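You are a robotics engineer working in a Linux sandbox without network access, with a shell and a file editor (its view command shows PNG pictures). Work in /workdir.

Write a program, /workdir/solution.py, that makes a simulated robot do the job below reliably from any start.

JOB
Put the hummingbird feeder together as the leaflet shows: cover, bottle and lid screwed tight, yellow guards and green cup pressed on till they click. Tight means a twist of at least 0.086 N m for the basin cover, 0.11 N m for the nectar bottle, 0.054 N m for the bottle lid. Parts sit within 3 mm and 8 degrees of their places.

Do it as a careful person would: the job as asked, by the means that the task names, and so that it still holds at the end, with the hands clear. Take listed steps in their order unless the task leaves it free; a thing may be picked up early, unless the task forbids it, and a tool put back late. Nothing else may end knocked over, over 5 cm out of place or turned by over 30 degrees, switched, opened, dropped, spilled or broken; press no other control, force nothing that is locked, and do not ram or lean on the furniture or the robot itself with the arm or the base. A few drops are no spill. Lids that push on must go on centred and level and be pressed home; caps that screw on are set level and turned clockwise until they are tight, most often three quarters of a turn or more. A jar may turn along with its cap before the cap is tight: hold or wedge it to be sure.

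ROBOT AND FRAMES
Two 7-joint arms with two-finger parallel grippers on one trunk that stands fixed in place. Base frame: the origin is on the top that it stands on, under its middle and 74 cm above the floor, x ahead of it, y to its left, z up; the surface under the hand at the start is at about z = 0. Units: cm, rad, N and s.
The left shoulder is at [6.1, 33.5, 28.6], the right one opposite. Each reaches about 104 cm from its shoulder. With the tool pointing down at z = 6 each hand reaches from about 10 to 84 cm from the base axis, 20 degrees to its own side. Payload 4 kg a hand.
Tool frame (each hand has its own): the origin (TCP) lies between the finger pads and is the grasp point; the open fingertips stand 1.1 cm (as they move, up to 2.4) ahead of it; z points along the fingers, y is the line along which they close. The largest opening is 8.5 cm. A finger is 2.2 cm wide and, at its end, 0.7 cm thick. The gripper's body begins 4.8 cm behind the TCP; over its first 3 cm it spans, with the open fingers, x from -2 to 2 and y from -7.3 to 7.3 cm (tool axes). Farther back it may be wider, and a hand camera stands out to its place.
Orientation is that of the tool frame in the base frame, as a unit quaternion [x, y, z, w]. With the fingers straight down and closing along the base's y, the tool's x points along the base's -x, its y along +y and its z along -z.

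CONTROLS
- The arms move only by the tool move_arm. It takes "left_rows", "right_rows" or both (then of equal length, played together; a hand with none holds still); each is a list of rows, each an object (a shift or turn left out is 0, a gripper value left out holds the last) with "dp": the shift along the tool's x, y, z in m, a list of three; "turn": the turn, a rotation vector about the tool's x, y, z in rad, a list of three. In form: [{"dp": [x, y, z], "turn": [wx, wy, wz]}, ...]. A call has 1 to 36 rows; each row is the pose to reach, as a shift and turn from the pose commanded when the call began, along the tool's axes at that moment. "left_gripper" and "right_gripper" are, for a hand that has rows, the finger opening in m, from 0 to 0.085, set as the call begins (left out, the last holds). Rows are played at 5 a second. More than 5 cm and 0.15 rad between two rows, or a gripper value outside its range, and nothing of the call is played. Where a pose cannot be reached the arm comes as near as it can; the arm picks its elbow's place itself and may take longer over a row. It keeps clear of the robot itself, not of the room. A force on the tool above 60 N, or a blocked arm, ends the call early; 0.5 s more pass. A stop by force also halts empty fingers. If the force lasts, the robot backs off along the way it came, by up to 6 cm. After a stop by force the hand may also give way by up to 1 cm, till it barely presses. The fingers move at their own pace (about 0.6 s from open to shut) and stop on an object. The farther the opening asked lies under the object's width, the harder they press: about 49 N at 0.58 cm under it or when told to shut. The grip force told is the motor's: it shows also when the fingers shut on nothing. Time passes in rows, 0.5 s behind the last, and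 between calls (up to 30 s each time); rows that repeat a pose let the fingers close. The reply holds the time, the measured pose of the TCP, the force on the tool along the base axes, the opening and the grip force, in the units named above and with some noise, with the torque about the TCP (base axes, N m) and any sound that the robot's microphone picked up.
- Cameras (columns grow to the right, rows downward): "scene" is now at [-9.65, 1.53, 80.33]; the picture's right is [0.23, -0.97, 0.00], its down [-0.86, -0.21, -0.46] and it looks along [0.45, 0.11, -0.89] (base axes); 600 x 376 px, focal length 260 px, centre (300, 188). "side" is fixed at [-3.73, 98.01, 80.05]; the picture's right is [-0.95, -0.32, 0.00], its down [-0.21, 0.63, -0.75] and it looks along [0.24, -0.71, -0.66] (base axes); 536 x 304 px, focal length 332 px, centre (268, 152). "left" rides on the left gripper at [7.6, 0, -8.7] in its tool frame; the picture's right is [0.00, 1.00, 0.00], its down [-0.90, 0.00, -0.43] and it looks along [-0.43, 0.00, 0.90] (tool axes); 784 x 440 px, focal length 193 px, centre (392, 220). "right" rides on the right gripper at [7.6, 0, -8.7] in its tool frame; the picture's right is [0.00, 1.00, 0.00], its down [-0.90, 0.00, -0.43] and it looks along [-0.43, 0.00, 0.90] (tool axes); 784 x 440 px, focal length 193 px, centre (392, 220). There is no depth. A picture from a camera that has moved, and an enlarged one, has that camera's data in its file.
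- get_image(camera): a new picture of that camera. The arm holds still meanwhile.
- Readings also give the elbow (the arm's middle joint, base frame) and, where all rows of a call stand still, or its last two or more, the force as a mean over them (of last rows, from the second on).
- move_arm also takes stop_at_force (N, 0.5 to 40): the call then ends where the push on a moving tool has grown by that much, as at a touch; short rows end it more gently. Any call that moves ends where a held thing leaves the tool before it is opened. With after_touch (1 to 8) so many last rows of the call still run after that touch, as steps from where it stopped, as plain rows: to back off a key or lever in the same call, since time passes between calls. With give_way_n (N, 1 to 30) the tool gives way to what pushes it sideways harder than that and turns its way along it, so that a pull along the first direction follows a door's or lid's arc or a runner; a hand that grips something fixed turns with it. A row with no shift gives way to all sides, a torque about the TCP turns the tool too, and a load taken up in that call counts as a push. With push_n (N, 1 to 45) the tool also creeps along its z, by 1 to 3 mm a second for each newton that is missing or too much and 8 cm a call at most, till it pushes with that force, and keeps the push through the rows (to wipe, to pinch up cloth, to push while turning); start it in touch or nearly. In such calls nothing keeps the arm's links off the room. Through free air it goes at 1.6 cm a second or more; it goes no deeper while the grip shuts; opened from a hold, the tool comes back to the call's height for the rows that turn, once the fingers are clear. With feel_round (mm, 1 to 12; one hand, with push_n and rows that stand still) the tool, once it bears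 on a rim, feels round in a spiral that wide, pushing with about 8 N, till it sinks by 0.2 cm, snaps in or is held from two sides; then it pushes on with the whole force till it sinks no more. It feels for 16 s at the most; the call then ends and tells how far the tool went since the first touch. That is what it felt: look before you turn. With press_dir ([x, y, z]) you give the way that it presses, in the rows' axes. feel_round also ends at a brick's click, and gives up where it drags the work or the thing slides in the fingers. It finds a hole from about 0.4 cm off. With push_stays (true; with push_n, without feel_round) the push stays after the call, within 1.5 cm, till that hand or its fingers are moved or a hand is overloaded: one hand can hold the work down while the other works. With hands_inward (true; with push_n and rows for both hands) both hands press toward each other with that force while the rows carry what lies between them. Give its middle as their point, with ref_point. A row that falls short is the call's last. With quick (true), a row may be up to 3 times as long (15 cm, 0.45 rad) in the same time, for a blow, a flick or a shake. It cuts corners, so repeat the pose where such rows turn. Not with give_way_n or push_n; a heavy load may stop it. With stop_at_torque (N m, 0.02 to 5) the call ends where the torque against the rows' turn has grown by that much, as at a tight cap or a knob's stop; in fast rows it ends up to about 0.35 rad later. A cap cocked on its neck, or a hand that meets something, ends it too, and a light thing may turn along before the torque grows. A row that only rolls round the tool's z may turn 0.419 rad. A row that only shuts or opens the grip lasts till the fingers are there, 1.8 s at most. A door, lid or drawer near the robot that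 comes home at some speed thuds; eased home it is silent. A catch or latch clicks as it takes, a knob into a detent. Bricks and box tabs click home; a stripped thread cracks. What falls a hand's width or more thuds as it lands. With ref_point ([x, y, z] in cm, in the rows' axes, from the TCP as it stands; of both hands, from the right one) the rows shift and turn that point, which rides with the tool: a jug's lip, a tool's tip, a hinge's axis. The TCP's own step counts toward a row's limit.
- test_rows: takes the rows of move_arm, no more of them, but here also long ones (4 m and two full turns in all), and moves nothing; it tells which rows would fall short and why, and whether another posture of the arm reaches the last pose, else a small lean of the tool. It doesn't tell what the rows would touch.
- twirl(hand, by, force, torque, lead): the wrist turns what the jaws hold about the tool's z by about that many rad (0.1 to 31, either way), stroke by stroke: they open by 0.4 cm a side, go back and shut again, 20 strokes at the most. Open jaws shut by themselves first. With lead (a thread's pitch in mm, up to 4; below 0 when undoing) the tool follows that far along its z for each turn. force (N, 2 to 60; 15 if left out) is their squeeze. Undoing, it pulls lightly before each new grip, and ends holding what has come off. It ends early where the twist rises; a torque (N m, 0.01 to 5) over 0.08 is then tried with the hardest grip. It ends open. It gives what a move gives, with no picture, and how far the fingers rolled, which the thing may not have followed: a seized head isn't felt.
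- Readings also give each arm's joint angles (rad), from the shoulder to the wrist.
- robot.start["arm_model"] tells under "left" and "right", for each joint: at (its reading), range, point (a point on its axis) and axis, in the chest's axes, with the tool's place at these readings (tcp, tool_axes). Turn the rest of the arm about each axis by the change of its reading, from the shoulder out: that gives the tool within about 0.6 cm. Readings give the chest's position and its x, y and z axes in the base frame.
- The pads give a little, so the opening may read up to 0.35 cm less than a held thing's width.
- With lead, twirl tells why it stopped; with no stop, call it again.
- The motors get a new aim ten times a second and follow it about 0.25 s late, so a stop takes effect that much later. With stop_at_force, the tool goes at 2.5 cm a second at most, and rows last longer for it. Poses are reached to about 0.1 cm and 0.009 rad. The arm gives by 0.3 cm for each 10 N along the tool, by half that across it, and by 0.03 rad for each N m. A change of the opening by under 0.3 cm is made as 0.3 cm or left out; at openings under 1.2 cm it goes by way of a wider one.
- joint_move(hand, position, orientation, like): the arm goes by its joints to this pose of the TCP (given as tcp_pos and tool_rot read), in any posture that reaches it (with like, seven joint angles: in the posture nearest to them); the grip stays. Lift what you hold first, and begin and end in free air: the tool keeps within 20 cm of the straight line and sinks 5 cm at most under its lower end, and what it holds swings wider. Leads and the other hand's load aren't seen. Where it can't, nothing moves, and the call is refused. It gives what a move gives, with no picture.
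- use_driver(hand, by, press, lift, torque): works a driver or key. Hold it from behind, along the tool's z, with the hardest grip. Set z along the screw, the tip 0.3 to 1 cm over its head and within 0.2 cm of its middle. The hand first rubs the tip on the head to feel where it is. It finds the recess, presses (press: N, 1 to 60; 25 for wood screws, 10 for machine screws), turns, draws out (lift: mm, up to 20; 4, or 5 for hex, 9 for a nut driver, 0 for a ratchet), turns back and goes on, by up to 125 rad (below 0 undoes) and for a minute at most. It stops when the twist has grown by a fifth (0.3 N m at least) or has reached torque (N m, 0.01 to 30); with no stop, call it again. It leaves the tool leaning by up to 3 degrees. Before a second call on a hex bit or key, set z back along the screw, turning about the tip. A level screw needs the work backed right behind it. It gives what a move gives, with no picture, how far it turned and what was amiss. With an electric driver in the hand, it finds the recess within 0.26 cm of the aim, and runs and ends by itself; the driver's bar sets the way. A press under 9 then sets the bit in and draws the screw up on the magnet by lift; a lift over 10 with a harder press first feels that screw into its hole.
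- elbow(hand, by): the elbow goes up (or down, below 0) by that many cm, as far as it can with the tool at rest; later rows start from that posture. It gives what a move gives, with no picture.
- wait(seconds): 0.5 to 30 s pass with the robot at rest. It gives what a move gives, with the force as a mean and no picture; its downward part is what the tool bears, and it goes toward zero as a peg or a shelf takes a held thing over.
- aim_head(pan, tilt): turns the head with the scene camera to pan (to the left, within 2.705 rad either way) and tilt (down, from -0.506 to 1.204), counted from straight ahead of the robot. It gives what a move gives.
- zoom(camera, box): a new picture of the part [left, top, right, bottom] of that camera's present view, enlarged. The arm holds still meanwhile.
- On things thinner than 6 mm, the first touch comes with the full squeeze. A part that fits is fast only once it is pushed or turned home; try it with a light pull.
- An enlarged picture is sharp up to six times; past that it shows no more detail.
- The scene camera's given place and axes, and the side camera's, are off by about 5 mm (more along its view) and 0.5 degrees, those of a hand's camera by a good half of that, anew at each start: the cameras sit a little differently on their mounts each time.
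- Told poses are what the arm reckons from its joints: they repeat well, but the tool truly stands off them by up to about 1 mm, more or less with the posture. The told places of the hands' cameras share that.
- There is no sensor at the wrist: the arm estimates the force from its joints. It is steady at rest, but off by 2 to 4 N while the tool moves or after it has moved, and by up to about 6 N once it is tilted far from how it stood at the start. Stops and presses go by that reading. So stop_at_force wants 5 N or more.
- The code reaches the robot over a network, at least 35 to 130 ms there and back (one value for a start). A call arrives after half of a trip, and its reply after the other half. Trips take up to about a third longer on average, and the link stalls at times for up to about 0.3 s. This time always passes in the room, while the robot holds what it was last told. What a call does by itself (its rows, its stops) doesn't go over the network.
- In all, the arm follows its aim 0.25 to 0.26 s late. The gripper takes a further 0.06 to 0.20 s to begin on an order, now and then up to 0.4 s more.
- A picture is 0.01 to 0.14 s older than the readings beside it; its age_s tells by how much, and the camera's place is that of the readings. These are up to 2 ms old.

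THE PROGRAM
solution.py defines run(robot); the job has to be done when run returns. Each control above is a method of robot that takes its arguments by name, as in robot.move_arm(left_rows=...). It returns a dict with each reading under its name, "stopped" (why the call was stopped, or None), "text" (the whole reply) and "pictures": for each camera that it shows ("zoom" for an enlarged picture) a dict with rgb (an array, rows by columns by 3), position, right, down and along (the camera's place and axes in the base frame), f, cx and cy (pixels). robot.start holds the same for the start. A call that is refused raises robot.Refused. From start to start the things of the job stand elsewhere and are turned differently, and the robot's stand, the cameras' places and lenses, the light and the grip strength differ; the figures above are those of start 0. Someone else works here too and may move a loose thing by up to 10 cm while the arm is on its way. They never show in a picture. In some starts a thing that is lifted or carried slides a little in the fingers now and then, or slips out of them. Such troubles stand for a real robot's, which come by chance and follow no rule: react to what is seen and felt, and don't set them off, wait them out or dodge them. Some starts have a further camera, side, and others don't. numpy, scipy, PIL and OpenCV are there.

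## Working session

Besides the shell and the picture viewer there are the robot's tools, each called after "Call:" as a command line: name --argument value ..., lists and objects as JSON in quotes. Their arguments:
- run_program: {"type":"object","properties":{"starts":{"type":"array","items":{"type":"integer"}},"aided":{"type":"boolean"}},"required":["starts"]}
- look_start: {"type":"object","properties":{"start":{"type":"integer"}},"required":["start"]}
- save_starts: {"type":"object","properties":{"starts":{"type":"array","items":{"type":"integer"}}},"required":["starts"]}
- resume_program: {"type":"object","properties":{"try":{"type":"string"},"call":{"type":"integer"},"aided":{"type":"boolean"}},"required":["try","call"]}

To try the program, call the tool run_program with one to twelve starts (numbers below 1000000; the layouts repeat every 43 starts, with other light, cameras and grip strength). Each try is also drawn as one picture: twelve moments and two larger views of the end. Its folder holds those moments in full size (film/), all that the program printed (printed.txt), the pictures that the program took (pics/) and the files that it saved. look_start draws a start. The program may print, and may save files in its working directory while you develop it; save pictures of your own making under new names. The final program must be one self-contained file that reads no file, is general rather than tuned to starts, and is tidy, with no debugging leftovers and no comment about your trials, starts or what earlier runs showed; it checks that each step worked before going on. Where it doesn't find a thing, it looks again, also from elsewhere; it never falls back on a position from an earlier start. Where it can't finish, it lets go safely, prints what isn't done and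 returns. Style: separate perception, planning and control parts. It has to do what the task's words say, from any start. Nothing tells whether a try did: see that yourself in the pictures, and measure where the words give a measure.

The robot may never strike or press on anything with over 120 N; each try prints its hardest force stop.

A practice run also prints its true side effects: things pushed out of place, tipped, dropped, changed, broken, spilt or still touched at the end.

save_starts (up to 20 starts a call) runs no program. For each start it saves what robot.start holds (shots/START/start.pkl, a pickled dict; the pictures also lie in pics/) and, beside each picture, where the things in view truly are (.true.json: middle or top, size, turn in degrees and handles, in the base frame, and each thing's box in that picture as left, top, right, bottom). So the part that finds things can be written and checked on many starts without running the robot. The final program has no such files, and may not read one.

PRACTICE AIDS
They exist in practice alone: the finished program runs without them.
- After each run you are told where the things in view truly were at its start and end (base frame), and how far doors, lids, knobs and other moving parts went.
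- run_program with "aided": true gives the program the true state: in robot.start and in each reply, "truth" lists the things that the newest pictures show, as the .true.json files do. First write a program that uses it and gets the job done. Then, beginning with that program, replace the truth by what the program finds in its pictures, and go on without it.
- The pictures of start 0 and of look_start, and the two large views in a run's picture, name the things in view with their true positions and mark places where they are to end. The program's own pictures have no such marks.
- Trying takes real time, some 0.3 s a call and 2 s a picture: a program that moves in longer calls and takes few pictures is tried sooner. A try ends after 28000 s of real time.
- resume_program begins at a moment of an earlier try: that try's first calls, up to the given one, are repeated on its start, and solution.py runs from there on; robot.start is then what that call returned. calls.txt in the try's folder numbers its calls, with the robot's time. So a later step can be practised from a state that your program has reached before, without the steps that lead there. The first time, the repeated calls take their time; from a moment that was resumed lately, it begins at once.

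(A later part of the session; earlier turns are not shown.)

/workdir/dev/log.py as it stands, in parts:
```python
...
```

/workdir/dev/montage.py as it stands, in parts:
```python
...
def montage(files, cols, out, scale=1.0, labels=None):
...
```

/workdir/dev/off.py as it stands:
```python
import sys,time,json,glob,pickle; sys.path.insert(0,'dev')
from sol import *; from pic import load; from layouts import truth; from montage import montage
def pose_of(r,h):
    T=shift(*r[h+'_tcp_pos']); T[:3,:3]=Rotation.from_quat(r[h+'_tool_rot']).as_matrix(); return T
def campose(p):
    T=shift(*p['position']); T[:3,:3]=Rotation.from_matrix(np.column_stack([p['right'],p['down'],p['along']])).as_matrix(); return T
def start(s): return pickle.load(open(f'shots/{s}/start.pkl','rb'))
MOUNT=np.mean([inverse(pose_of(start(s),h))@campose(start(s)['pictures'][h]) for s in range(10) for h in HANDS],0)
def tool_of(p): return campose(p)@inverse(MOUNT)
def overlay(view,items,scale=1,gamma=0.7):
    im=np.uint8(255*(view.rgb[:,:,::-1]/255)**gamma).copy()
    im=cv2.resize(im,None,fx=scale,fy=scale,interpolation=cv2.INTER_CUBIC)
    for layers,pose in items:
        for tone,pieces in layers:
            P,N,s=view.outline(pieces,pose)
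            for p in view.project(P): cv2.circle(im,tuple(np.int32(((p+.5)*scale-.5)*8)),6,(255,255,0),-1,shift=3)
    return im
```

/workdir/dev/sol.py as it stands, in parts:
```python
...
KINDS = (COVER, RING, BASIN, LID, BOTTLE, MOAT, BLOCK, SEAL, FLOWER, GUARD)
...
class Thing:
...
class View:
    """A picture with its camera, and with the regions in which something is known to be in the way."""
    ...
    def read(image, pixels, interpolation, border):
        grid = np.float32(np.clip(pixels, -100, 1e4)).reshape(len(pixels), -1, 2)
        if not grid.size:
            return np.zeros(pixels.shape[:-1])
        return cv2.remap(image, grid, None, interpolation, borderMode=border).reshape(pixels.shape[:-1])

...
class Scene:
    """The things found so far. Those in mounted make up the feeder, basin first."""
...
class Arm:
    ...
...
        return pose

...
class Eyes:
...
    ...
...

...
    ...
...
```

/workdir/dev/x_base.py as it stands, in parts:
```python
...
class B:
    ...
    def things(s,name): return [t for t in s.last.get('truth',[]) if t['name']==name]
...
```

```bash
    MOAT: Fitting(18.2, 17.3, 6.0, clicks=True),
}
LOOK_GAP = 1.5


def over_seat(seat, grasp, yaw):
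    """The upright tool pose that has the held thing's origin at the seat."""
    tool = pointing_down(seat, yaw)
    return tool @ shift(*-inverse(grasp)[:3, 3])


def opening_for(kind):''')
sub('src/45_planner.py','return 4.5 if thing.upright else 7.0','return 6.0 if thing.upright else 7.0')
E
cat > src/50_control.py <<'E'
# ======================================================================================
# Control: the link to the robot, the arms and the cameras
# ======================================================================================

class Trouble(Exception):
    """A step did not work out."""


class Link:
    """Calls the robot, and keeps its latest readings and a count of the clicks that it heard."""

    def __init__(self, robot):
        self.robot, self.readings = robot, dict(robot.start)
        self.clicks = 0

    def call(self, control, **arguments):
        try:
            reply = getattr(self.robot, control)(**arguments)
        except self.robot.Refused as refusal:
            raise Trouble(f"{control} was refused: {refusal}") from refusal
        self.readings.update(reply)
        self.clicks += any(line.startswith("heard") and ("snap" in line or "click" in line)
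                           for line in reply["text"].splitlines())
        return reply


class Arm:
    """The motions of one arm."""

    def __init__(self, link, hand):
        self.link, self.hand = link, hand
        self.kinematics = Kinematics(link.readings["arm_model"][hand], shift(*link.readings["chest position"]))

    def reading(self, name):
        return np.array(self.link.readings[f"{self.hand}_{name}"], float)

    @property
    def pose(self):
        pose = shift(*self.reading("tcp_pos"))
        pose[:3, :3] = Rotation.from_quat(self.reading("tool_rot")).as_matrix()
        return pose

    @property
    def joints(self):
        return self.reading("joint angles")

    @property
    def opening(self):
        return float(self.reading("grip_width"))

    def step_to(self, pose):
        """The shift and the turn from the tool to a pose, along the tool's axes."""
        way = inverse(self.pose) @ pose
        return np.append(way[:3, 3], rotation_vector(way))

    def play(self, steps, opening=None, **options):
        """Plays rows of (shift, turn) and tells whether they were stopped."""
        options[f"{self.hand}_rows"] = [{"dp": (step[:3] / 100).tolist(), "turn": step[3:].tolist()} for step in steps]
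        if opening is not None:
            options[f"{self.hand}_gripper"] = float(np.clip(opening, 0, FULL_OPENING)) / 100
        return bool(self.link.call("move_arm", **options)["stopped"])

    def stay(self, rows, **options):
        return self.play(np.zeros((rows, 6)), **options)

    def glide(self, pose, pace=2.5, **options):
        """Goes straight to a pose, by about pace a row."""
        step = self.step_to(pose)
        rows = min(36, 1 + int(max(norm(step[:3]) / pace, norm(step[3:]) / 0.13)))
        return self.play(np.outer(np.arange(1, rows + 1) / rows, step), **options)

    def feel_to(self, pose, pace=0.4, force=8.0):
        """Goes straight toward a pose until it touches something, and tells how far it fell short.
        The force reading is coarse, so a touch counts only if it repeats."""
        short = np.inf
        for _ in range(4):
            stopped = self.glide(pose, pace, stop_at_force=force)
            before, short = short, norm(self.step_to(pose)[:3])
            if not stopped or before - short < 0.15:
                break
        return short

    def settle(self, pose, lead, tolerance=0.035):
        """Brings the point at lead ahead of the TCP finely into place. The joints stick a little,
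        so each correction comes with a dwindling wobble."""
        self.glide(pose, 1.0)
        for attempt in range(8):
            step = self.step_to(pose)
            if norm((step[:3] + np.cross(step[3:], lead * UP))[:2]) < tolerance:
                return
            self.play([step / 2 + np.append(0.06 * (4 - i) * heading(2.1 * i + attempt), np.zeros(3)) for i in range(5)])

    def roll(self, angle, pace, pause=0, **options):
        rows = 1 + int(abs(angle) / pace)
        angles = np.append(np.zeros(pause), np.arange(1, rows + 1) / rows * angle)
        return self.play(np.outer(angles, np.eye(6)[5]), **options)

    def swing(self, posture, pose=None):
        """Goes by the joints to a posture, or to a pose near it; in halves if the robot finds no way."""
        target = self.kinematics.forward(posture)[0][0] if pose is None else pose
        try:
            self.link.call("joint_move", hand=self.hand, position=target[:3, 3].tolist(), like=posture.tolist(),
                           orientation=Rotation.from_matrix(target[:3, :3]).as_quat().tolist())
        except Trouble:
            if np.abs(posture - self.joints).max() < 0.4:
                raise
            self.swing((self.joints + posture) / 2)
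            self.swing(posture, pose)

    def grip(self, opening):
        self.stay(2 + int(abs(opening - self.opening) / 1.5), opening=opening)

    def ease_off(self):
        self.stay(3, push_n=3)


class Eyes:
    """Takes pictures, and makes views of them in which the robot and the leaflet are in the way."""

    def __init__(self, link, arms, scene):
        self.link, self.arms, self.scene = link, arms, scene
        pictures = link.readings["pictures"]
        self.sizes = {camera: np.array(picture["rgb"].shape[1::-1]) for camera, picture in pictures.items()}
        self.lenses = {hand: View(pictures[hand]).moved(inverse(arms[hand].pose)) for hand in HANDS}
        self.offsets = {}

    def zoom(self, camera, low, high):
        frame = [int(value) for value in (*low, *high)]
        return self.link.call("zoom", camera=camera, box=frame)["pictures"]["zoom"]

    def zoom_on(self, hand, points):
        """A picture from a hand that frames some points, given in the tool frame."""
        size, pixels = self.sizes[hand], self.lenses[hand].project(points)
        low = np.clip(pixels.min(axis=0), 0, size - 60)
        return self.zoom(hand, low, np.clip(pixels.max(axis=0), low + 60, size))

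    def calibrate(self, hand):
        """Learns from its view of the fingers how the hand's camera really sits."""
        arm = self.arms[hand]
        if hand not in self.offsets:
            picture = self.zoom_on(hand, np.vstack(pad_linings(arm.opening + 2)) * (2, 1, 1))
            offset = fit_pads(View(picture), arm.pose, arm.opening)
            if offset is not None:
                self.offsets[hand] = offset

    def view_of(self, camera, picture):
        view, robot = View(picture), list(TRUNK[:3])
        for hand, arm in self.arms.items():
            robot += arm.kinematics.capsules(arm.joints)[:1 if hand == camera else None]
            if hand == camera:
                view.moved(arm.pose @ inverse(self.offsets.get(hand, np.eye(4))) @ inverse(arm.pose))
                view.hide(gripper_pieces(arm.opening), arm.pose, 0.003 if hand in self.offsets else 0.03)
        view.hide([capsule_piece(*capsule) for capsule in robot])
        self.scene.hide_leaflet(view)
        return view

    def look(self, hand, middle, radius, height=3.0):
        """A close view of an upright cylinder of space."""
        space = lathe((radius, 0), (radius, height), at=middle, sides=12)
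        return self.view_of(hand, self.zoom_on(hand, apply(inverse(self.arms[hand].pose), space)))

    def panorama(self, camera):
        """All that a camera sees, at twice its usual sharpness."""
        half = self.sizes[camera] // 2
        tiles = [[self.zoom(camera, half * (x, y), half * (x + 1, y + 1)) for x in (0, 1)] for y in (0, 1)]
        rgb = np.vstack([np.hstack([tile["rgb"] for tile in row]) for row in tiles])
        return self.view_of(camera, {**tiles[0][0], "rgb": rgb})


E
cat > src/55_handler.py <<'E'
# ======================================================================================
# Control: finding, taking, carrying and setting down
# ======================================================================================

TABLE_REACH = 112.0
HEAD_AIMS = ((0.25, 1.1), (0.75, 0.95), (-0.3, 0.95))


class Handler:
    """Moves things about, one hand at a time; the other arm stays parked."""

    def __init__(self, link):
        self.link = link
        self.arms = {hand: Arm(link, hand) for hand in HANDS}
        self.scene = Scene([arm.kinematics.shoulder for arm in self.arms.values()])
        self.eyes = Eyes(link, self.arms, self.scene)
        self.planner = Planner(self.scene, self.arms)
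        self.arm = self.arms[HANDS[0]]
        self.grasp, self.width = None, None

    @property
    def load(self):
        return apply(inverse(self.grasp), self.scene.held.kind.surface) if self.scene.held else None

    def follow(self, arm, posture, pose=None):
        route = self.planner.route(arm.hand, posture, arm.opening, self.load)
        if route is None:
            raise Trouble(f"the {arm.hand} arm has no clear way")
        for via in route[:-1]:
            arm.swing(via)
        arm.swing(posture, pose)

    def park(self, *hands):
        for hand in hands:
            posture = self.planner.park_posture(hand)
            if np.abs(self.arms[hand].joints - posture).max() > 0.15:
                self.follow(self.arms[hand], posture)

    def use(self, hand):
        self.park(*[other for other in HANDS if other != hand])
        self.arm = self.arms[hand]

    def travel(self, pose):
        arm = self.arm
        step = arm.step_to(pose)
        if norm(step[:3]) < 2.5 and norm(step[3:]) < 0.3:
            arm.glide(pose)
        else:
            posture = self.planner.posture_for(arm.hand, pose, arm.opening, self.load)
            if posture is None:
                raise Trouble(f"the {arm.hand} arm has no room at its goal")
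            self.follow(arm, posture, pose)
        self.check_hold()
        if norm(arm.step_to(pose)[:3]) > 1:
            raise Trouble(f"the {arm.hand} arm was held up")

    def outlooks(self):
        """Views of the table from one place after another."""
        self.park(*HANDS)
        for number, (pan, tilt) in enumerate(HEAD_AIMS):
            self.link.call("aim_head", pan=pan, tilt=tilt)
            yield self.eyes.panorama("scene")
            if not number:
                yield from (self.eyes.panorama(camera) for camera in self.eyes.sizes if camera != "scene")
        for hand in HANDS:
            for bearing in np.radians([-70, -35, 0, 35, 70]):
                place = self.arms[hand].kinematics.shoulder * (1, 1, 0) + 36 * heading(bearing) + 32 * UP
                pose = pointing_down(place, bearing)
                if self.scene.outside(place) < 0 and self.planner.posture_for(hand, pose, FULL_OPENING) is not None:
                    self.use(hand)
                    self.travel(pose)
                    yield self.eyes.panorama(hand)

    def search(self):
        """Looks for the leaflet and for the parts whose places aren't known."""
        scene = self.scene
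        for view in self.outlooks():
            if scene.leaflet is None:
                scene.leaflet = find_leaflet(view, TABLE_REACH)
                scene.hide_leaflet(view)
            scene.update(view, np.zeros(3), TABLE_REACH, scene.missing())
            if not scene.mounted:
                scene.outline_area()
            if scene.leaflet is not None and not scene.missing():
                break

    def confirm(self, thing):
        """Looks at a thing from where the hand is, and around it if it has gone."""
        self.eyes.calibrate(self.arm.hand)
        for radius in (thing.kind.radius + thing.kind.height / 2 + 6, 25):
            view = self.eyes.look(self.arm.hand, thing.middle * (1, 1, 0), radius)
            if thing in self.scene.update(view, thing.middle, radius):
                return
        self.scene.things.remove(thing)
        raise Trouble(f"the {thing.kind.name} is not where it was")

    def take(self, thing, choose):
        """Takes a thing by the move that choose plans, and returns that move."""
        seen = False
        for _ in range(7):
            move = choose()
            if move is None:
                return None
            self.use(move.hand)
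            hover = backed_off(thing.pose @ move.grasp, hover_height(thing))
            step = self.arm.step_to(hover)
            if seen and norm(step[:3]) < 2.2 and norm(step[3:]) < 0.3:
                self.close_on(thing, move.grasp)
                return move
            if abs(self.arm.opening - opening_for(thing.kind)) > 0.3:
                self.arm.grip(opening_for(thing.kind))
            self.travel(hover)
            self.confirm(thing)
            seen = True
        raise Trouble(f"the {thing.kind.name} doesn't stay in place")

    def close_on(self, thing, grasp):
        arm, kind, tool = self.arm, thing.kind, thing.pose @ grasp
        hover = backed_off(tool, hover_height(thing))
        arm.glide(hover)
        arm.feel_to(backed_off(tool, 1.6), 0.5, 12)
        if arm.feel_to(tool, 0.4, 10) > 0.35:
            arm.glide(hover)
            raise Trouble(f"the fingers met something on the way to the {kind.name}")
        self.squeeze(kind)
        if abs(arm.opening - kind.grip[2]) > 0.35:
            arm.grip(opening_for(kind))
            arm.glide(hover)
            raise Trouble(f"the fingers missed the {kind.name}")
        across = 0.0 if kind.grip[0] else (inverse(arm.pose) @ thing.pose @ shift(z=kind.grip[1]))[1, 3]
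        self.grasp = inverse(thing.pose) @ arm.pose @ shift(y=across)
        self.scene.held, self.width = thing, arm.opening
        arm.glide(hover, 1.2)
        self.check_hold()

    def squeeze(self, kind):
        """Shuts the fingers as hard as they go, or just enough on the soft seal."""
        self.arm.stay(6, opening=kind.grip[2] - (0.0 if kind is SEAL else 0.9))

    def check_hold(self):
        thing = self.scene.held
        if thing:
            thing.pose = self.arm.pose @ inverse(self.grasp)
            if self.arm.opening < self.width - 0.35:
                self.lose()

    def lose(self):
        thing, self.scene.held = self.scene.held, None
        self.scene.things.remove(thing)
        self.scene.update(self.eyes.look(self.arm.hand, thing.middle * (1, 1, 0), 25), thing.middle, 25)
        raise Trouble(f"the {thing.kind.name} slipped out of the fingers")

    def check_grasp(self, view):
        """Refits the held thing between the fingers; tells whether it shows there."""
        thing, tool = self.scene.held, self.arm.pose
        found = fit_held(view, thing.kind, tool, self.grasp, self.arm.opening)
        if found.score > GOOD_SCORE:
            thing.pose, self.grasp = found.pose, inverse(found.pose) @ tool
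        return found.score > GOOD_SCORE

    def let_go(self, rise):
        """Opens the fingers and draws them off the held thing."""
        thing, self.scene.held = self.scene.held, None
        thing.pose = self.arm.pose @ inverse(self.grasp)
        self.arm.grip(4.5 if thing.kind is SEAL else opening_for(thing.kind))
        self.arm.glide(backed_off(self.arm.pose, rise), 1.2)

    def set_down(self, goal):
        """Sets the held thing down on the table in the goal pose."""
        arm, thing = self.arm, self.scene.held
        self.travel(backed_off(goal @ self.grasp, 5))
        view = self.eyes.look(arm.hand, goal[:3, 3], thing.kind.radius + 9, thing.kind.height + 5)
        self.check_grasp(view)
        self.scene.update(view, goal[:3, 3], 14)
        tool = goal @ self.grasp
        arm.glide(shift(z=4) @ tool)
        if arm.feel_to(shift(z=-0.2) @ tool) > 1.2:
            arm.glide(shift(z=5) @ tool)
            raise Trouble(f"something is in the way of the {thing.kind.name}")
        self.let_go(hover_height(thing) + 1)
        thing.pose = goal
        self.confirm(thing)

    def put_away(self):
        """Sets down what the hand still holds, at a free spot."""
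        thing = self.scene.held
        attitude = np.eye(4) if thing.upright else shift(z=thing.kind.rests[0][1] - thing.place[2]) @ thing.pose
        moves = self.planner.set_downs(thing, Move(self.arm.hand, self.grasp, 0.0), attitude)
        if not moves:
            raise Trouble(f"there is no room to put the {thing.kind.name} down")
        self.set_down(moves[0].goal)

    def fetch(self, thing):
        """Gets a thing upright into a hand that works on the feeder."""
        for _ in range(6):
            move = self.take(thing, lambda: self.planner.next_move(thing))
            if move is None:
                break
            if move.goal is None:
                return
            self.set_down(move.goal)
        raise Trouble(f"the {thing.kind.name} can't be brought to the feeder")


E
cat > src/60_job.py <<'E'
# ======================================================================================
# Control: putting the feeder together
# ======================================================================================

ATTEMPTS = 6
# With this push the basin holds on the table against well over the twist asked for.
SCREW_PUSH = {COVER: 15, BOTTLE: 15, LID: 12}
PRESS_FORCES = (16, 22, 29, 36)


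class Assembler(Handler):
    """Puts the parts onto the feeder and checks each."""

    @property
    def underside(self):
        return (self.arm.pose @ inverse(self.grasp))[2, 3]

    def at_height(self, tool, height):
        return shift(z=height - (tool @ inverse(self.grasp))[2, 3]) @ tool

    def begin(self):
        self.scene.outline_area(*[arm.reading(name) for arm in self.arms.values() for name in ("tcp_pos", "elbow")])
        self.park(*HANDS)
        self.scene.area = None
        self.search()

    def choose_loose(self, kind):
        if not self.scene.loose(kind):
            self.search()
        if not self.scene.loose(kind):
            raise Trouble(f"the {kind.name} is nowhere to be seen")
        return min(self.scene.loose(kind), key=lambda thing: norm(thing.place - self.arm.pose[:3, 3]))

    def place_basin(self):
        basin = self.choose_loose(BASIN)
        move = self.take(basin, lambda: self.planner.clear_basin(basin))
        if move:
            self.set_down(move.goal)
        self.scene.mounted.append(basin)

    def look_at_feeder(self, radius=7.5):
        scene = self.scene
        return self.eyes.look(self.arm.hand, scene.mounted[0].place + 2 * UP, radius, 5)

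    def line_up(self):
        """Brings the held part beside its seat, measures both in one picture, and returns the
        tool's pose with the part over the seat, at the table's level."""
        arm, scene = self.arm, self.scene
        thing = scene.held
        fitting = FITTINGS[thing.kind]
        for _ in range(4):
            tool = self.planner.delivery(arm.hand, thing, self.grasp, scene.seats(thing.kind), fitting, arm.opening)
            if tool is None:
                raise Trouble(f"the {thing.kind.name} can't be held over the feeder")
            seat = (tool @ inverse(self.grasp))[:3, 3]
            if fitting.rim > 10:
                self.sight_feeder(tool @ inverse(self.grasp) @ turn(z=np.pi) @ self.grasp)
            other_side = scene.mounted[0].place
            self.sight_feeder(tool)
            if fitting.rim > 10:
                scene.carry_feeder(shift(*(other_side - scene.mounted[0].place) / 2))
            now = min(scene.seats(thing.kind), key=lambda place: norm(place - seat))
            if norm(now - seat) < 2 and norm(other_side - scene.mounted[0].place) < 2:
                return over_seat(now, self.grasp, yaw_of(tool))
        raise Trouble("the feeder doesn't stay in place")

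    def sight_feeder(self, tool):
        scene, thing = self.scene, self.scene.held
        fitting = FITTINGS[thing.kind]
        self.travel(shift(z=fitting.rim + LOOK_GAP) @ tool @ shift(x=-fitting.aside))
        middle = scene.mounted[0].place
        space = [lathe((7, 1.5), (6, 6.5), at=middle), apply(thing.pose, thing.kind.surface)]
        view = self.eyes.view_of(self.arm.hand, self.eyes.zoom_on(self.arm.hand, apply(inverse(self.arm.pose), np.vstack(space))))
        if not scene.track_feeder(view.without([thing], 0.01)):
            view = self.eyes.look(self.arm.hand, middle, 22)
            if not scene.track_feeder(view.without([thing], 0.01)):
                raise Trouble("the feeder is not where it was")
        red = [t for t in scene.mounted if t.kind.layers[0][0] == thing.kind.layers[0][0] == "red"]
        if not self.check_grasp(view.without(red, 0.004)):
            raise Trouble(f"the {thing.kind.name} doesn't show between the fingers")
        if tilt_of(self.grasp @ turn(x=np.pi)) > 0.06:
            raise Trouble(f"the {thing.kind.name} has tipped in the fingers")

    def insert(self, tool):
        """Lowers the held part until it has found its way onto the feeder."""
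        arm, kind = self.arm, self.scene.held.kind
        fitting = FITTINGS[kind]
        arm.glide(self.at_height(tool, fitting.rim + LOOK_GAP))
        arm.settle(self.at_height(tool, fitting.rim + 0.35), inverse(self.grasp)[2, 3])
        if kind is SEAL:
            return self.slip_seal_on()
        arm.feel_to(self.at_height(arm.pose, fitting.landing), 0.2, 6)
        if self.underside > fitting.landing + 0.25:
            arm.stay(4, push_n=9, **({"feel_round": fitting.feel} if fitting.feel else {}))
            arm.ease_off()
        if self.underside > fitting.landing + 0.25:
            arm.glide(self.at_height(tool, fitting.rim + LOOK_GAP), 0.6)
            raise Trouble(f"the {kind.name} doesn't find its way onto the feeder")

    def slip_seal_on(self):
        """Rests the squeezed seal on the neck and lets it spring round as it goes down."""
        arm = self.arm
        arm.glide(self.at_height(arm.pose, FITTINGS[SEAL].rim - 0.15), 0.25)
        arm.play(np.outer(0.07 * np.arange(1, 5), np.eye(6)[2]), opening=3.45)
        arm.feel_to(self.at_height(arm.pose, SEAL.seat + 0.45), 0.2, 5)
        if self.underside > SEAL.seat + 0.8:
            arm.stay(3, push_n=8, feel_round=2)
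            arm.ease_off()

    def press_home(self, clicks):
        for force in PRESS_FORCES:
            if self.link.clicks == clicks:
                self.arm.stay(5, push_n=force)
        self.arm.ease_off()
        if self.link.clicks == clicks:
            raise Trouble(f"the {self.scene.held.kind.name} doesn't click")

    def screw_home(self):
        """Turns the held part until the whole feeder turns along against the table's friction."""
        arm, scene = self.arm, self.scene
        thing = scene.held
        kind, left = thing.kind, FITTINGS[thing.kind].thread
        for _ in range(12):
            stroke = min(arm.kinematics.roll_room(arm.joints, 1), 4.5, max(left, 0) + 0.6)
            arm.roll(stroke, 0.2, pause=2, push_n=SCREW_PUSH[kind], stop_at_torque=0.8)
            arm.ease_off()
            left -= stroke
            thing.pose = arm.pose @ inverse(self.grasp)
            scene.mounted.append(thing)
            turned = scene.track_ring(self.look_at_feeder(9.5))
            scene.mounted.remove(thing)
            if turned is not None and abs(turned) > 0.15 and self.underside < kind.seat + 0.2:
                return
            if arm.kinematics.roll_room(arm.joints, 1) < min(max(left, 0) + 0.6, 3):
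                arm.grip(opening_for(kind))
                arm.glide(over_seat(thing.place, self.grasp @ shift(*inverse(self.grasp)[:2, 3]), yaw_of(arm.pose)))
                arm.roll(-min(arm.kinematics.roll_room(arm.joints, -1), 4.5), 0.35)
                self.squeeze(kind)
                self.grasp = inverse(thing.pose) @ arm.pose
        raise Trouble(f"the {kind.name} doesn't get tight")

    def mount(self, kind):
        scene, fitting = self.scene, FITTINGS[kind]
        if not scene.held:
            self.fetch(self.choose_loose(kind))
        thing, clicks = scene.held, self.link.clicks
        self.insert(self.line_up())
        if fitting.clicks:
            self.press_home(clicks)
        if fitting.thread:
            self.screw_home()
        self.let_go(4.5)
        thing.pose = standing(thing.place, yaw_of(thing.pose), kind.seat)
        self.inspect(thing)

    def inspect(self, thing):
        """Checks that a part sits in its place on the feeder, and takes it in."""
        scene, kind = self.scene, thing.kind
        view = self.look_at_feeder(9.5 if kind is RING else 7.5)
        if kind in (COVER, BOTTLE, LID):
            scene.mounted.append(thing)
            scene.track_feeder(view.without([thing] * (kind is not COVER)), turned=True)
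            return
        scene.track_feeder(view.without([thing] * (kind is not RING)))
        seat = min(scene.seats(kind), key=lambda place: norm(place - thing.place))
        found = fit_resting(view, kind, standing(seat, yaw_of(thing.pose), kind.seat), 0.5)
        thing.pose = found.pose
        if found.score < GOOD_SCORE or norm((found.place - seat)[:2]) > 0.3:
            scene.things.remove(thing)
            raise Trouble(f"the {kind.name} doesn't sit in its place")
        scene.mounted.append(thing)

    def persist(self, step, *arguments):
        """Tries a step again, with the hand emptied every other time, until it works."""
        for attempt in range(ATTEMPTS):
            try:
                if attempt % 2 == 0 and self.scene.held:
                    self.put_away()
                return step(*arguments)
            except Trouble as trouble:
                last = trouble
        raise last

    def withdraw(self):
        if self.scene.held:
            self.put_away()
        self.park(*HANDS)


def run(robot):
    assembler = Assembler(Link(robot))
    try:
        assembler.persist(assembler.begin)
        assembler.persist(assembler.place_basin)
        for kind in FITTINGS:
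            for _ in range(kind.count):
                assembler.persist(assembler.mount, kind)
    except Trouble as trouble:
        undone = [kind.name for kind in FITTINGS if len(assembler.scene.fitted(kind)) < kind.count]
        print(f"Not done: {', '.join(undone)}; {trouble}.")
    try:
        assembler.persist(assembler.withdraw)
    except Trouble as trouble:
        print(f"The hands are not clear: {trouble}.")
E
cat > dev/log.py <<'E'
# ---- dev logging (not part of the final program) ----
import time as _time, functools as _ft, traceback as _tb
np.set_printoptions(precision=2, suppress=True, linewidth=200)
_L = {'link': None, 'n': 0, 'depth': 0}
def _say(*a):
    l = _L['link']
    print('%4d %6.1f' % (_L['n'], l.readings['t'] if l else 0), ' ' * _L['depth'], *a, flush=True)
def _truth(name, near):
    c = [t for t in _L['link'].readings.get('truth', []) if t['name'] == name]
    if not c: return ''
    t = min(c, key=lambda t: norm(np.array(t['centre'][:2]) - near[:2]))
    return 'TRUE %s y%s t%s z%s' % (t['centre'][:2], t['yaw'], t['tilt'], t['foot_top_z'])
def _th(t): return '%s %s z%.2f y%.0f t%.1f s%.2f %s' % (t.kind.name.split()[-1], t.middle[:2], t.place[2], np.degrees(yaw_of(t.pose)), np.degrees(tilt_of(t.pose)), t.score, _truth(t.kind.name, t.middle))
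def _fmt(v):
    if isinstance(v, Thing): return _th(v)
    if isinstance(v, Kind): return v.name
    if isinstance(v, Move): return 'Move(%s c%.1f lean%.0f goal %s)' % (v.hand, v.cost, np.degrees(lean_of(v.grasp)), None if v.goal is None else v.goal[:3, 3])
    if isinstance(v, np.ndarray) and v.shape == (4, 4): return 'P(%s y%.0f)' % (v[:3, 3], np.degrees(yaw_of(v)))
    if isinstance(v, (list, tuple)) and v and isinstance(v[0], Thing): return '\n        '.join([''] + [_th(t) for t in v])
    if isinstance(v, (View, Arm)) or callable(v): return ''
    if isinstance(v, float): return '%.2f' % v
    return str(v)
def _wrap(owner, name, pre=True, post=True, extra=None):
    f = getattr(owner, name) if owner else globals()[name]
    @_ft.wraps(f)
    def g(*a, **k):
        args = a[1:] if owner else a
        if pre: _say('>', name, *[_fmt(v) for v in args]); _L['depth'] += 1
        t0 = _time.process_time()
        try: r = f(*a, **k)
        except Trouble as e:
            if not getattr(e, 'said', 0): _say('!! TROUBLE', name, e); e.said = 1
            raise
        finally:
            if pre: _L['depth'] -= 1
        if post: _say('<', name, _fmt(r), extra(a, r) if extra else '', '(%.1fs cpu)' % (_time.process_time() - t0) if _time.process_time() - t0 > 1 else '')
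        return r
    setattr(owner, name, g) if owner else globals().__setitem__(name, g)
_call = Link.call
def _lcall(self, control, **k):
    _L['link'] = self; _L['n'] += 1
    try: r = _call(self, control, **k)
    except Trouble as e: _say('REFUSED', e); raise
    for h in HANDS:
        if h + '_rows' in k or (control == 'joint_move' and k['hand'] == h):
            o = {a: b for a, b in k.items() if a not in (h + '_rows', 'position', 'orientation', 'like', 'hand')}
            skip = ('t:', 'left_', 'right_', 'chest', 'head', 'left joints allow', 'right joints allow')
            s = ' | '.join(l for l in r['text'].split('\n') if l and not l.startswith(skip))
            _say('  .', h[0], 'J' if control == 'joint_move' else '%dr' % len(k[h + '_rows']), o or '', r[h + '_tcp_pos'], 'F', r[h + '_ft_force'], 'Tz', r[h + '_torque'][2], 'w', r[h + '_grip_width'], 'g', r[h + '_grasp_force'], 'q3,7', r[h + '_joint angles'][2], r[h + '_joint angles'][6], s[:170])
    return r
Link.call = _lcall
for _n in ('mount', 'fetch', 'set_down', 'put_away', 'search', 'park', 'close_on', 'insert', 'press_home', 'screw_home', 'sight_feeder', 'confirm', 'lose'): _wrap(Assembler, _n, post=False)
_wrap(Assembler, 'inspect', extra=lambda a, r: _th(a[1]))
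_wrap(Assembler, 'line_up')
_wrap(Scene, 'update', pre=False, extra=lambda a, r: 'missing %s' % [k.name for k in a[0].missing()])
_wrap(Scene, 'track_feeder', pre=False, extra=lambda a, r: _th((a[0].fitted(COVER) or a[0].mounted)[0]) + ' score %.2f' % getattr(a[0], 'feeder_score', 0))
_wrap(Scene, 'track_ring', pre=False, extra=lambda a, r: _th(a[0].fitted(RING)[0]))
_wrap(Planner, 'next_move', pre=False); _wrap(Planner, 'clear_basin', pre=False)
_wrap(None, 'fit_held', pre=False, extra=lambda a, r: 'in tool %s was %s rot %s' % ((inverse(a[2]) @ r.pose)[:3, 3], inverse(a[3])[:3, 3], np.degrees(rotation_vector(inverse(a[2]) @ r.pose @ a[3]))))
_wrap(None, 'fit_pads', pre=False); _wrap(None, 'find_leaflet', pre=False)
_run = run
def run(robot):
    try: _run(robot)
    except Exception: print(_tb.format_exc()[-1500:])
    print('END calls', _L['n'], 't', _L['link'].readings['t'])
E
dev/build.sh dev/log.py && python3 -c "
import sys; sys.path.insert(0,'dev')
from off import *
st=start(0)
for h in HANDS:
    k=Kinematics(st['arm_model'][h],shift(*st['chest position'])); print(k.signs,k.tool.round(2),k.roll_room(np.array(st[h+'_joint angles']),1))
"
```

```text
[-1.  1.  1.  1.  1.  1.  1.] [[ -1.     0.     0.     6.01]
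 [ -0.    -1.    -0.    32.86]
 [  0.    -0.     1.   133.05]
 [  0.     0.     0.     1.  ]] 0.43133
[ 1.  1. -1.  1. -1.  1. -1.] [[ -1.    -0.     0.     6.  ]
 [  0.    -1.    -0.   -32.88]
 [  0.    -0.     1.   133.05]
 [  0.     0.     0.     1.  ]] 0.3203300000000002
```

Call:
run_program --starts '[0]' --aided true

```text
start 0: the program ran to its end; ended at 122 s after 102 calls; force stops 0; side effects: none; picture: runs/043_start0/film.png
truly, at the start (base frame, cm): feeder basin middle [32.6, 19.2, 1.7], turned -111.0 degrees; perch ring middle [36.8, 41.0, 0.5], turned 106.0 degrees; port flower middle [51.0, -4.2, 0.4], turned 167.0 degrees; port flower middle [26.0, -25.6, 0.4], turned -123.0 degrees; port flower middle [52.5, -13.0, 0.4], turned -135.0 degrees; port flower middle [27.4, 2.6, 0.4], turned 2.0 degrees; seal ring middle [43.2, 3.5, 1.5], turned -79.0 degrees; basin cover middle [30.6, 60.6, 1.5], turned 168.0 degrees; bee guard middle [36.5, 8.0, 0.7], turned 98.0 degrees; bee guard middle [22.5, 6.1, 0.7], turned -76.0 degrees; bee guard middle [27.3, 7.9, 0.7], turned 96.0 degrees; nectar bottle middle [46.4, -31.1, 2.6], turned 13.0 degrees; bottle lid middle [39.9, -7.5, 1.2], turned -120.0 degrees; ant moat middle [24.1, -17.0, 2.4], turned 40.0 degrees; drying block middle [43.2, 3.5, 0.7], turned -79.0 degrees; leaflet middle [61.6, 25.0, 13.3], turned -94.0 degrees
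truly, at the end (base frame, cm): feeder basin middle [32.6, 19.2, 1.7], turned -111.0 degrees; perch ring middle [36.8, 41.0, 0.5], turned 106.0 degrees; port flower middle [51.0, -4.2, 0.4], turned 167.0 degrees; port flower middle [26.0, -25.6, 0.4], turned -123.0 degrees; port flower middle [52.5, -13.0, 0.4], turned -135.0 degrees; port flower middle [27.4, 2.6, 0.4], turned 2.0 degrees; seal ring middle [43.2, 3.5, 1.5], turned -79.0 degrees; basin cover middle [30.6, 60.6, 1.5], turned 168.0 degrees; bee guard middle [36.5, 8.0, 0.7], turned 98.0 degrees; bee guard middle [22.5, 6.1, 0.7], turned -76.0 degrees; bee guard middle [27.3, 7.9, 0.7], turned 96.0 degrees; nectar bottle middle [46.4, -31.1, 2.6], turned 13.0 degrees; bottle lid middle [39.9, -7.5, 1.2], turned -120.0 degrees; ant moat middle [24.1, -17.0, 2.4], turned 40.0 degrees

  73   87.0      . l J  [45.7, 41.63, 8.57] F [0.1, -2.0, 2.6] Tz 0.08 w 1.56 g 0.1 q3,7 0.009 -1.346 
  73   87.0    > confirm ring [37.34 41.48] z0.00 y61 t0.0 s0.74 TRUE [36.8, 41.0] y106.0 t0 z[0.0, 1.0]
  74   87.0     < update [] missing [] 
  75   87.0     < update [] missing [] 
  75   87.0     !! TROUBLE confirm the perch ring is not where it was
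  75   87.0  > mount perch ring
  75   87.0   > search
  75   87.0    > park left right
  76   93.2       . l J  [42.7, 32.83, 76.08] F [0.0, -2.3, 2.2] Tz 0.18 w 1.56 g 0.1 q3,7 -0.086 -0.012 
  81   94.3    < update [] missing ['perch ring'] 
  85   94.3    < update 
        ring [37.34 41.46] z0.00 y61 t0.0 s0.74 TRUE [36.8, 41.0] y106.0 t0 z[0.0, 1.0] missing [] 
  85   94.3   > fetch ring [37.34 41.46] z0.00 y61 t0.0 s0.74 TRUE [36.8, 41.0] y106.0 t0 z[0.0, 1.0]
  85   94.3    < next_move Move(left c0.5 lean0 goal None)  
  85   94.3    > park right
  86  100.5      . l J  [45.71, 41.54, 8.54] F [0.2, -1.2, 1.2] Tz 0.05 w 1.56 g 0.0 q3,7 0.026 -1.332 
  86  100.5    > confirm ring [37.34 41.46] z0.00 y61 t0.0 s0.74 TRUE [36.8, 41.0] y106.0 t0 z[0.0, 1.0]
  87  100.5     < update [] missing [] 
  88  100.5     < update [] missing [] 
  88  100.5     !! TROUBLE confirm the perch ring is not where it was
  88  100.5  > mount perch ring
  88  100.5   > search
  88  100.5    > park left right
  89  106.9       . l J  [42.67, 32.86, 76.06] F [1.0, -2.2, 1.6] Tz 0.03 w 1.56 g 0.0 q3,7 -0.024 -0.005 
  94  108.0    < update [] missing ['perch ring'] 
  98  108.0    < update 
        ring [37.35 41.48] z0.00 y61 t0.0 s0.73 TRUE [36.8, 41.0] y106.0 t0 z[0.0, 1.0] missing [] 
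  98  108.0   > fetch ring [37.35 41.48] z0.00 y61 t0.0 s0.73 TRUE [36.8, 41.0] y106.0 t0 z[0.0, 1.0]
  98  108.0    < next_move Move(left c0.5 lean0 goal None)  
  98  108.0    > park right
  99  115.5      . l J  [45.75, 41.54, 8.57] F [-0.7, -0.4, 0.9] Tz 0.0 w 1.56 g 0.0 q3,7 0.007 -1.36 
  99  115.5    > confirm ring [37.35 41.48] z0.00 y61 t0.0 s0.73 TRUE [36.8, 41.0] y106.0 t0 z[0.0, 1.0]
 100  115.5     < update [] missing [] 
 101  115.5     < update [] missing [] 
 101  115.5     !! TROUBLE confirm the perch ring is not where it was
Not done: perch ring, basin cover, port flower, bee guard, seal ring, nectar bottle, bottle lid, ant moat; the perch ring is not where it was.
 101  115.5  > park left right
 102  122.4     . l J  [42.61, 32.88, 76.13] F [-0.3, -2.3, 2.2] Tz 0.28 w 1.56 g 0.0 q3,7 -0.119 -0.01 
END calls 102 t 122.4
```

```bash
cd /workdir && head -60 runs/043_start0/printed.txt | cut -c1-220; ls runs/043_start0/pics | grep png | head -30 | tr '\n' ' '
```

```text
   0    0.0  > park left right
   1    2.8     . l J  [44.51, 11.26, 47.8] F [-1.0, -0.5, 0.6] Tz -0.1 w 8.51 g 0.1 q3,7 -0.564 2.475 
   2   10.7     . l J  [42.65, 32.87, 76.04] F [0.4, -2.4, 1.5] Tz 0.11 w 8.51 g 0.0 q3,7 -0.051 -0.003 
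   3   12.5     . r J  [40.39, -39.39, 39.88] F [1.1, 2.4, 0.1] Tz -0.02 w 8.51 g 0.1 q3,7 1.204 -2.796 
   4   21.3     . r J  [32.76, -7.96, 76.1] F [-0.3, 0.5, -1.2] Tz 0.05 w 8.51 g 0.0 q3,7 0.129 0.009 
   4   21.3  > search
   4   21.3   > park left right
   9   22.4   < find_leaflet P([53.37 26.15  0.  ] y-5)  
   9   22.4   < update 
        basin [33.66 20.05] z0.00 y0 t0.0 s1.00 TRUE [32.6, 19.2] y-111.0 t0 z[0.0, 3.4]
        lid [40.63 -6.92] z0.00 y0 t0.0 s1.00 TRUE [39.9, -7.5] y-120.0 t0 z[0.0, 2.4]
        bottle [ 46.93 -30.56] z2.60 y26 t90.0 s0.92 TRUE [46.4, -31.1] y13.0 t90 z[0.0, 5.2]
        block [44.01  4.09] z0.00 y101 t0.0 s0.89 
        ring [44.02  4.12] z1.30 y0 t0.0 s0.84 TRUE [43.2, 3.5] y-79.0 t0 z[1.3, 1.7]
        flower [28.04  3.26] z0.00 y1 t0.0 s0.97 TRUE [27.4, 2.6] y2.0 t0 z[0.0, 0.8]
        flower [ 53.15 -12.4 ] z0.00 y45 t0.0 s0.96 TRUE [52.5, -13.0] y-135.0 t0 z[0.0, 0.8]
        flower [51.72 -3.61] z0.00 y46 t0.0 s0.93 TRUE [51.0, -4.2] y167.0 t0 z[0.0, 0.8]
        guard [37.35  8.65] z0.00 y0 t0.0 s1.00 TRUE [36.5, 8.0] y98.0 t0 z[0.0, 1.4]
        guard [23.24  6.72] z0.00 y0 t0.0 s1.00 TRUE [22.5, 6.1] y-76.0 t0 z[0.0, 1.4]
        guard [28.11  8.59] z0.00 y0 t0.0 s1.00 TRUE [27.3, 7.9] y96.0 t0 z[0.0, 1.4] missing ['basin cover', 'perch ring', 'ant moat', 'port flower', 'bee guard'] (3.1s cpu)
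  13   22.4   < update 
        flower [27.96  2.83] z0.00 y2 t0.0 s0.97 TRUE [27.4, 2.6] y2.0 t0 z[0.0, 0.8]
        flower [ 53.04 -12.63] z0.00 y45 t0.0 s0.96 TRUE [52.5, -13.0] y-135.0 t0 z[0.0, 0.8]
        flower [51.51 -3.86] z0.00 y48 t0.0 s0.93 TRUE [51.0, -4.2] y167.0 t0 z[0.0, 0.8]
        guard [37.11  8.26] z0.00 y0 t0.0 s1.00 TRUE [36.5, 8.0] y98.0 t0 z[0.0, 1.4]
        guard [23.13  6.28] z0.00 y0 t0.0 s1.00 TRUE [22.5, 6.1] y-76.0 t0 z[0.0, 1.4]
        guard [27.94  8.16] z0.00 y0 t0.0 s1.00 TRUE [27.3, 7.9] y96.0 t0 z[0.0, 1.4]
        ring [37.33 41.48] z0.00 y60 t0.0 s0.75 TRUE [36.8, 41.0] y106.0 t0 z[0.0, 1.0]
        moat [ 24.71 -16.74] z1.88 y-140 t81.0 s0.97 TRUE [24.1, -17.0] y40.0 t81 z[-0.6, 5.4] missing ['basin cover', 'port flower', 'bee guard'] (1.6s cpu)
  17   22.4   < update 
        flower [27.19  2.75] z0.00 y1 t0.0 s0.97 TRUE [27.4, 2.6] y2.0 t0 z[0.0, 0.8]
        guard [36.3  8. ] z0.00 y0 t0.0 s1.00 TRUE [36.5, 8.0] y98.0 t0 z[0.0, 1.4]
        guard [27.17  7.93] z0.00 y0 t0.0 s1.00 TRUE [27.3, 7.9] y96.0 t0 z[0.0, 1.4]
        cover [30.29 60.53] z0.00 y80 t0.0 s1.00 TRUE [30.6, 60.6] y168.0 t0 z[0.0, 2.9] missing ['port flower', 'bee guard'] 
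  21   22.4   < update 
        flower [27.01  2.69] z0.00 y0 t0.0 s0.97 TRUE [27.4, 2.6] y2.0 t0 z[0.0, 0.8]
        flower [ 51.94 -12.86] z0.00 y45 t0.0 s0.96 TRUE [52.5, -13.0] y-135.0 t0 z[0.0, 0.8]
        flower [50.47 -4.12] z0.00 y47 t0.0 s0.93 TRUE [51.0, -4.2] y167.0 t0 z[0.0, 0.8]
        guard [36.22  7.79] z0.00 y0 t0.0 s1.00 TRUE [36.5, 8.0] y98.0 t0 z[0.0, 1.4]
        guard [22.26  5.91] z0.00 y0 t0.0 s1.00 TRUE [22.5, 6.1] y-76.0 t0 z[0.0, 1.4]
        guard [27.09  7.76] z0.00 y0 t0.0 s1.00 TRUE [27.3, 7.9] y96.0 t0 z[0.0, 1.4]
        flower [ 25.59 -25.23] z0.00 y-0 t0.0 s0.98 TRUE [26.0, -25.6] y-123.0 t0 z[0.0, 0.8] missing ['bee guard'] 
  26   32.2   < update 
        guard [36.66  8.84] z0.00 y0 t0.0 s1.00 TRUE [36.5, 8.0] y98.0 t0 z[0.0, 1.4]
        guard [22.61  6.93] z0.00 y0 t0.0 s1.00 TRUE [22.5, 6.1] y-76.0 t0 z[0.0, 1.4]
        guard [27.46  8.79] z0.00 y0 t0.0 s1.00 TRUE [27.3, 7.9] y96.0 t0 z[0.0, 1.4] missing ['bee guard'] 
  31   34.7   < update 
        guard [37.88  8.36] z0.00 y0 t0.0 s1.00 TRUE [36.5, 8.0] y98.0 t0 z[0.0, 1.4]
        guard [23.72  6.39] z0.00 y0 t0.0 s1.00 TRUE [22.5, 6.1] y-76.0 t0 z[0.0, 1.4]
        guard [28.57  8.29] z0.00 y0 t0.0 s1.00 TRUE [27.3, 7.9] y96.0 t0 z[0.0, 1.4]
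        guard [ 14.8 -28.7] z0.00 y0 t0.0 s1.00 TRUE [13.8, -28.9] y-139.0 t0 z[0.0, 1.4] missing [] 
  31   34.7  < clear_basin None  
  31   34.7  > mount perch ring
  31   34.7   > fetch ring [37.33 41.48] z0.00 y60 t0.0 s0.75 TRUE [36.8, 41.0] y106.0 t0 z[0.0, 1.0]
  31   34.7    < next_move Move(left c0.5 lean0 goal None)  
  31   34.7    > park right
  32   38.0      . l 6r {'left_gripper': 0.015499999999999998} [42.66, 32.9, 76.12] F [-0.7, -2.1, 1.7] Tz 0.1 w 1.56 g 0.1 q3,7 -0.051 -0.003 
  33   43.9      . l J  [45.38, 43.7, 8.58] F [-0.3, -1.0, 2.0] Tz 0.12 w 1.56 g 0.0 q3,7 0.024 -1.548 
  33   43.9    > confirm ring [37.33 41.48] z0.00 y60 t0.0 s0.75 TRUE [36.8, 41.0] y106.0 t0 z[0.0, 1.0]
  34   43.9     < fit_pads P([-0.18 -0.01  0.54] y-0)  
000_left.png 000_right.png 000_scene.png 000_side.png 008_zoom.png 009_zoom.png 010_zoom.png 011_zoom.png 012_zoom.png 014_zoom.png 015_zoom.png 016_zoom.png 017_zoom.png 018_zoom.png 019_zoom.png 020_zoom.png 021_zoom.png 022_zoom.png 023_zoom.png 024_zoom.png 027_zoom.png 028_zoom.png 029_zoom.png 030_zoom.png 032_zoom.png 033_zoom.png 034_zoom.png 035_zoom.png 040_zoom.png 041_zoom.png 
```

```bash
cd /workdir && python3 - <<'E'
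s=open('dev/log.py').read()
s=s.replace("_run = run\n","""import pickle as _pk
_L['zooms'] = 0; _L['views'] = 0
_zoom = Eyes.zoom
def _lzoom(self, *a): _L['zooms'] += 1; return _zoom(self, *a)
Eyes.zoom = _lzoom
_view_of = Eyes.view_of
def _lview(self, camera, picture):
    v = _view_of(self, camera, picture); sc = self.scene; A = _L['asm']
    d = dict(n=_L['n'], camera=camera, last_zoom=_L['zooms'], shape=v.clear.shape, place=v.place, axes=v.axes, focal=v.focal, centre=v.centre,
             clear=cv2.imencode('.png', v.clear)[1], things=[(t.kind.name, t.pose.copy(), t.score) for t in sc.things], mounted=[sc.things.index(t) for t in sc.mounted if t in sc.things],
             held=sc.things.index(sc.held) if sc.held else None, leaflet=sc.leaflet, area=sc.area, shoulders=sc.shoulders, grasp=A.grasp,
             arms={h: (a.pose, a.joints, a.opening) for h, a in self.arms.items()}, truth=_L['link'].readings.get('truth'))
    with open('views.pkl', 'ab') as f: _pk.dump(d, f)
    return v
Eyes.view_of = _lview
_init = Assembler.__init__
def _linit(self, link): _L['asm'] = self; _init(self, link)
Assembler.__init__ = _linit
_run = run
""")
s=s.replace("o = {a: b for a, b in k.items()","o = {a.replace(h + '_', ''): round(b, 4) for a, b in k.items()")
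open('dev/log.py','w').write(s)
E
cat > dev/replay.py <<'E'
import sys; sys.path.insert(0,'dev')
from off import *
NAMES={k.name:k for k in KINDS}
def rundir(r): return glob.glob('runs/%03d_*'%int(r))[0]
def records(r):
    out=[]
    with open(glob.glob(rundir(r)+'/**/views.pkl',recursive=True)[0],'rb') as f:
        while True:
            try: out.append(pickle.load(f))
            except EOFError: return out
def restore(r,d):
    """view, scene of a record"""
    Z=sorted(glob.glob(rundir(r)+'/pics/*_zoom.png'),key=lambda f:int(f.split('/')[-1].split('_')[0])); k=d['last_zoom']
    p=load(Z[k-1])
    if p['rgb'].shape[:2]!=d['shape']:
        t=[load(f)['rgb'] for f in Z[k-4:k]]; p['rgb']=np.vstack([np.hstack(t[:2]),np.hstack(t[2:])])
    v=View(p); v.place,v.axes,v.focal,v.centre=d['place'],d['axes'],d['focal'],d['centre']; v.clear=cv2.imdecode(d['clear'],0)
    sc=Scene(d['shoulders']); sc.things=[Thing(NAMES[n],P,s) for n,P,s in d['things']]; sc.mounted=[sc.things[i] for i in d['mounted']]
    sc.held=None if d['held'] is None else sc.things[d['held']]; sc.leaflet,sc.area=d['leaflet'],d['area']
    return v,sc
def at(r,n):
    d=[d for d in records(r) if d['n']<=n][-1]; return (*restore(r,d),d)
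def draw(v,things,scale=1):
    im=overlay(v,[(t.kind.layers,t.pose) for t in things],scale)
    m=cv2.resize(v.clear,None,fx=scale,fy=scale,interpolation=cv2.INTER_NEAREST)==0
    im[m]=(im[m]*0.75+np.array([0,50,0])*0.8).astype(np.uint8); return im
if __name__=='__main__':
    r=sys.argv[1]; ims=[]; ns=[int(a) for a in sys.argv[4:]]
    for n in ns:
        v,sc,d=at(r,n); im=draw(v,sc.things); ims.append(cv2.resize(im,(784,int(784*im.shape[0]/im.shape[1])),interpolation=cv2.INTER_AREA))
    montage(ims,int(sys.argv[2]),'view/m.png',float(sys.argv[3]),labels=ns)
E
python3 - <<'E'
import sys; sys.path.insert(0,'/workdir/dev')
import os; os.chdir('/workdir')
from off import *
t=[load('runs/043_start0/pics/%03d_zoom'%i)['rgb'][:,:,::-1] for i in (8,9,10,11)]
a=np.vstack([np.hstack(t[:2]),np.hstack(t[2:])])
Z=sorted(glob.glob('runs/043_start0/pics/*_zoom.png')); print(Z[24:29])
montage([cv2.resize(a,(900,564),interpolation=cv2.INTER_AREA),cv2.imread(Z[25])],2,'view/m.png')
E
```

```text
['runs/043_start0/pics/040_zoom.png', 'runs/043_start0/pics/041_zoom.png', 'runs/043_start0/pics/042_zoom.png', 'runs/043_start0/pics/046_zoom.png', 'runs/043_start0/pics/047_zoom.png']
```

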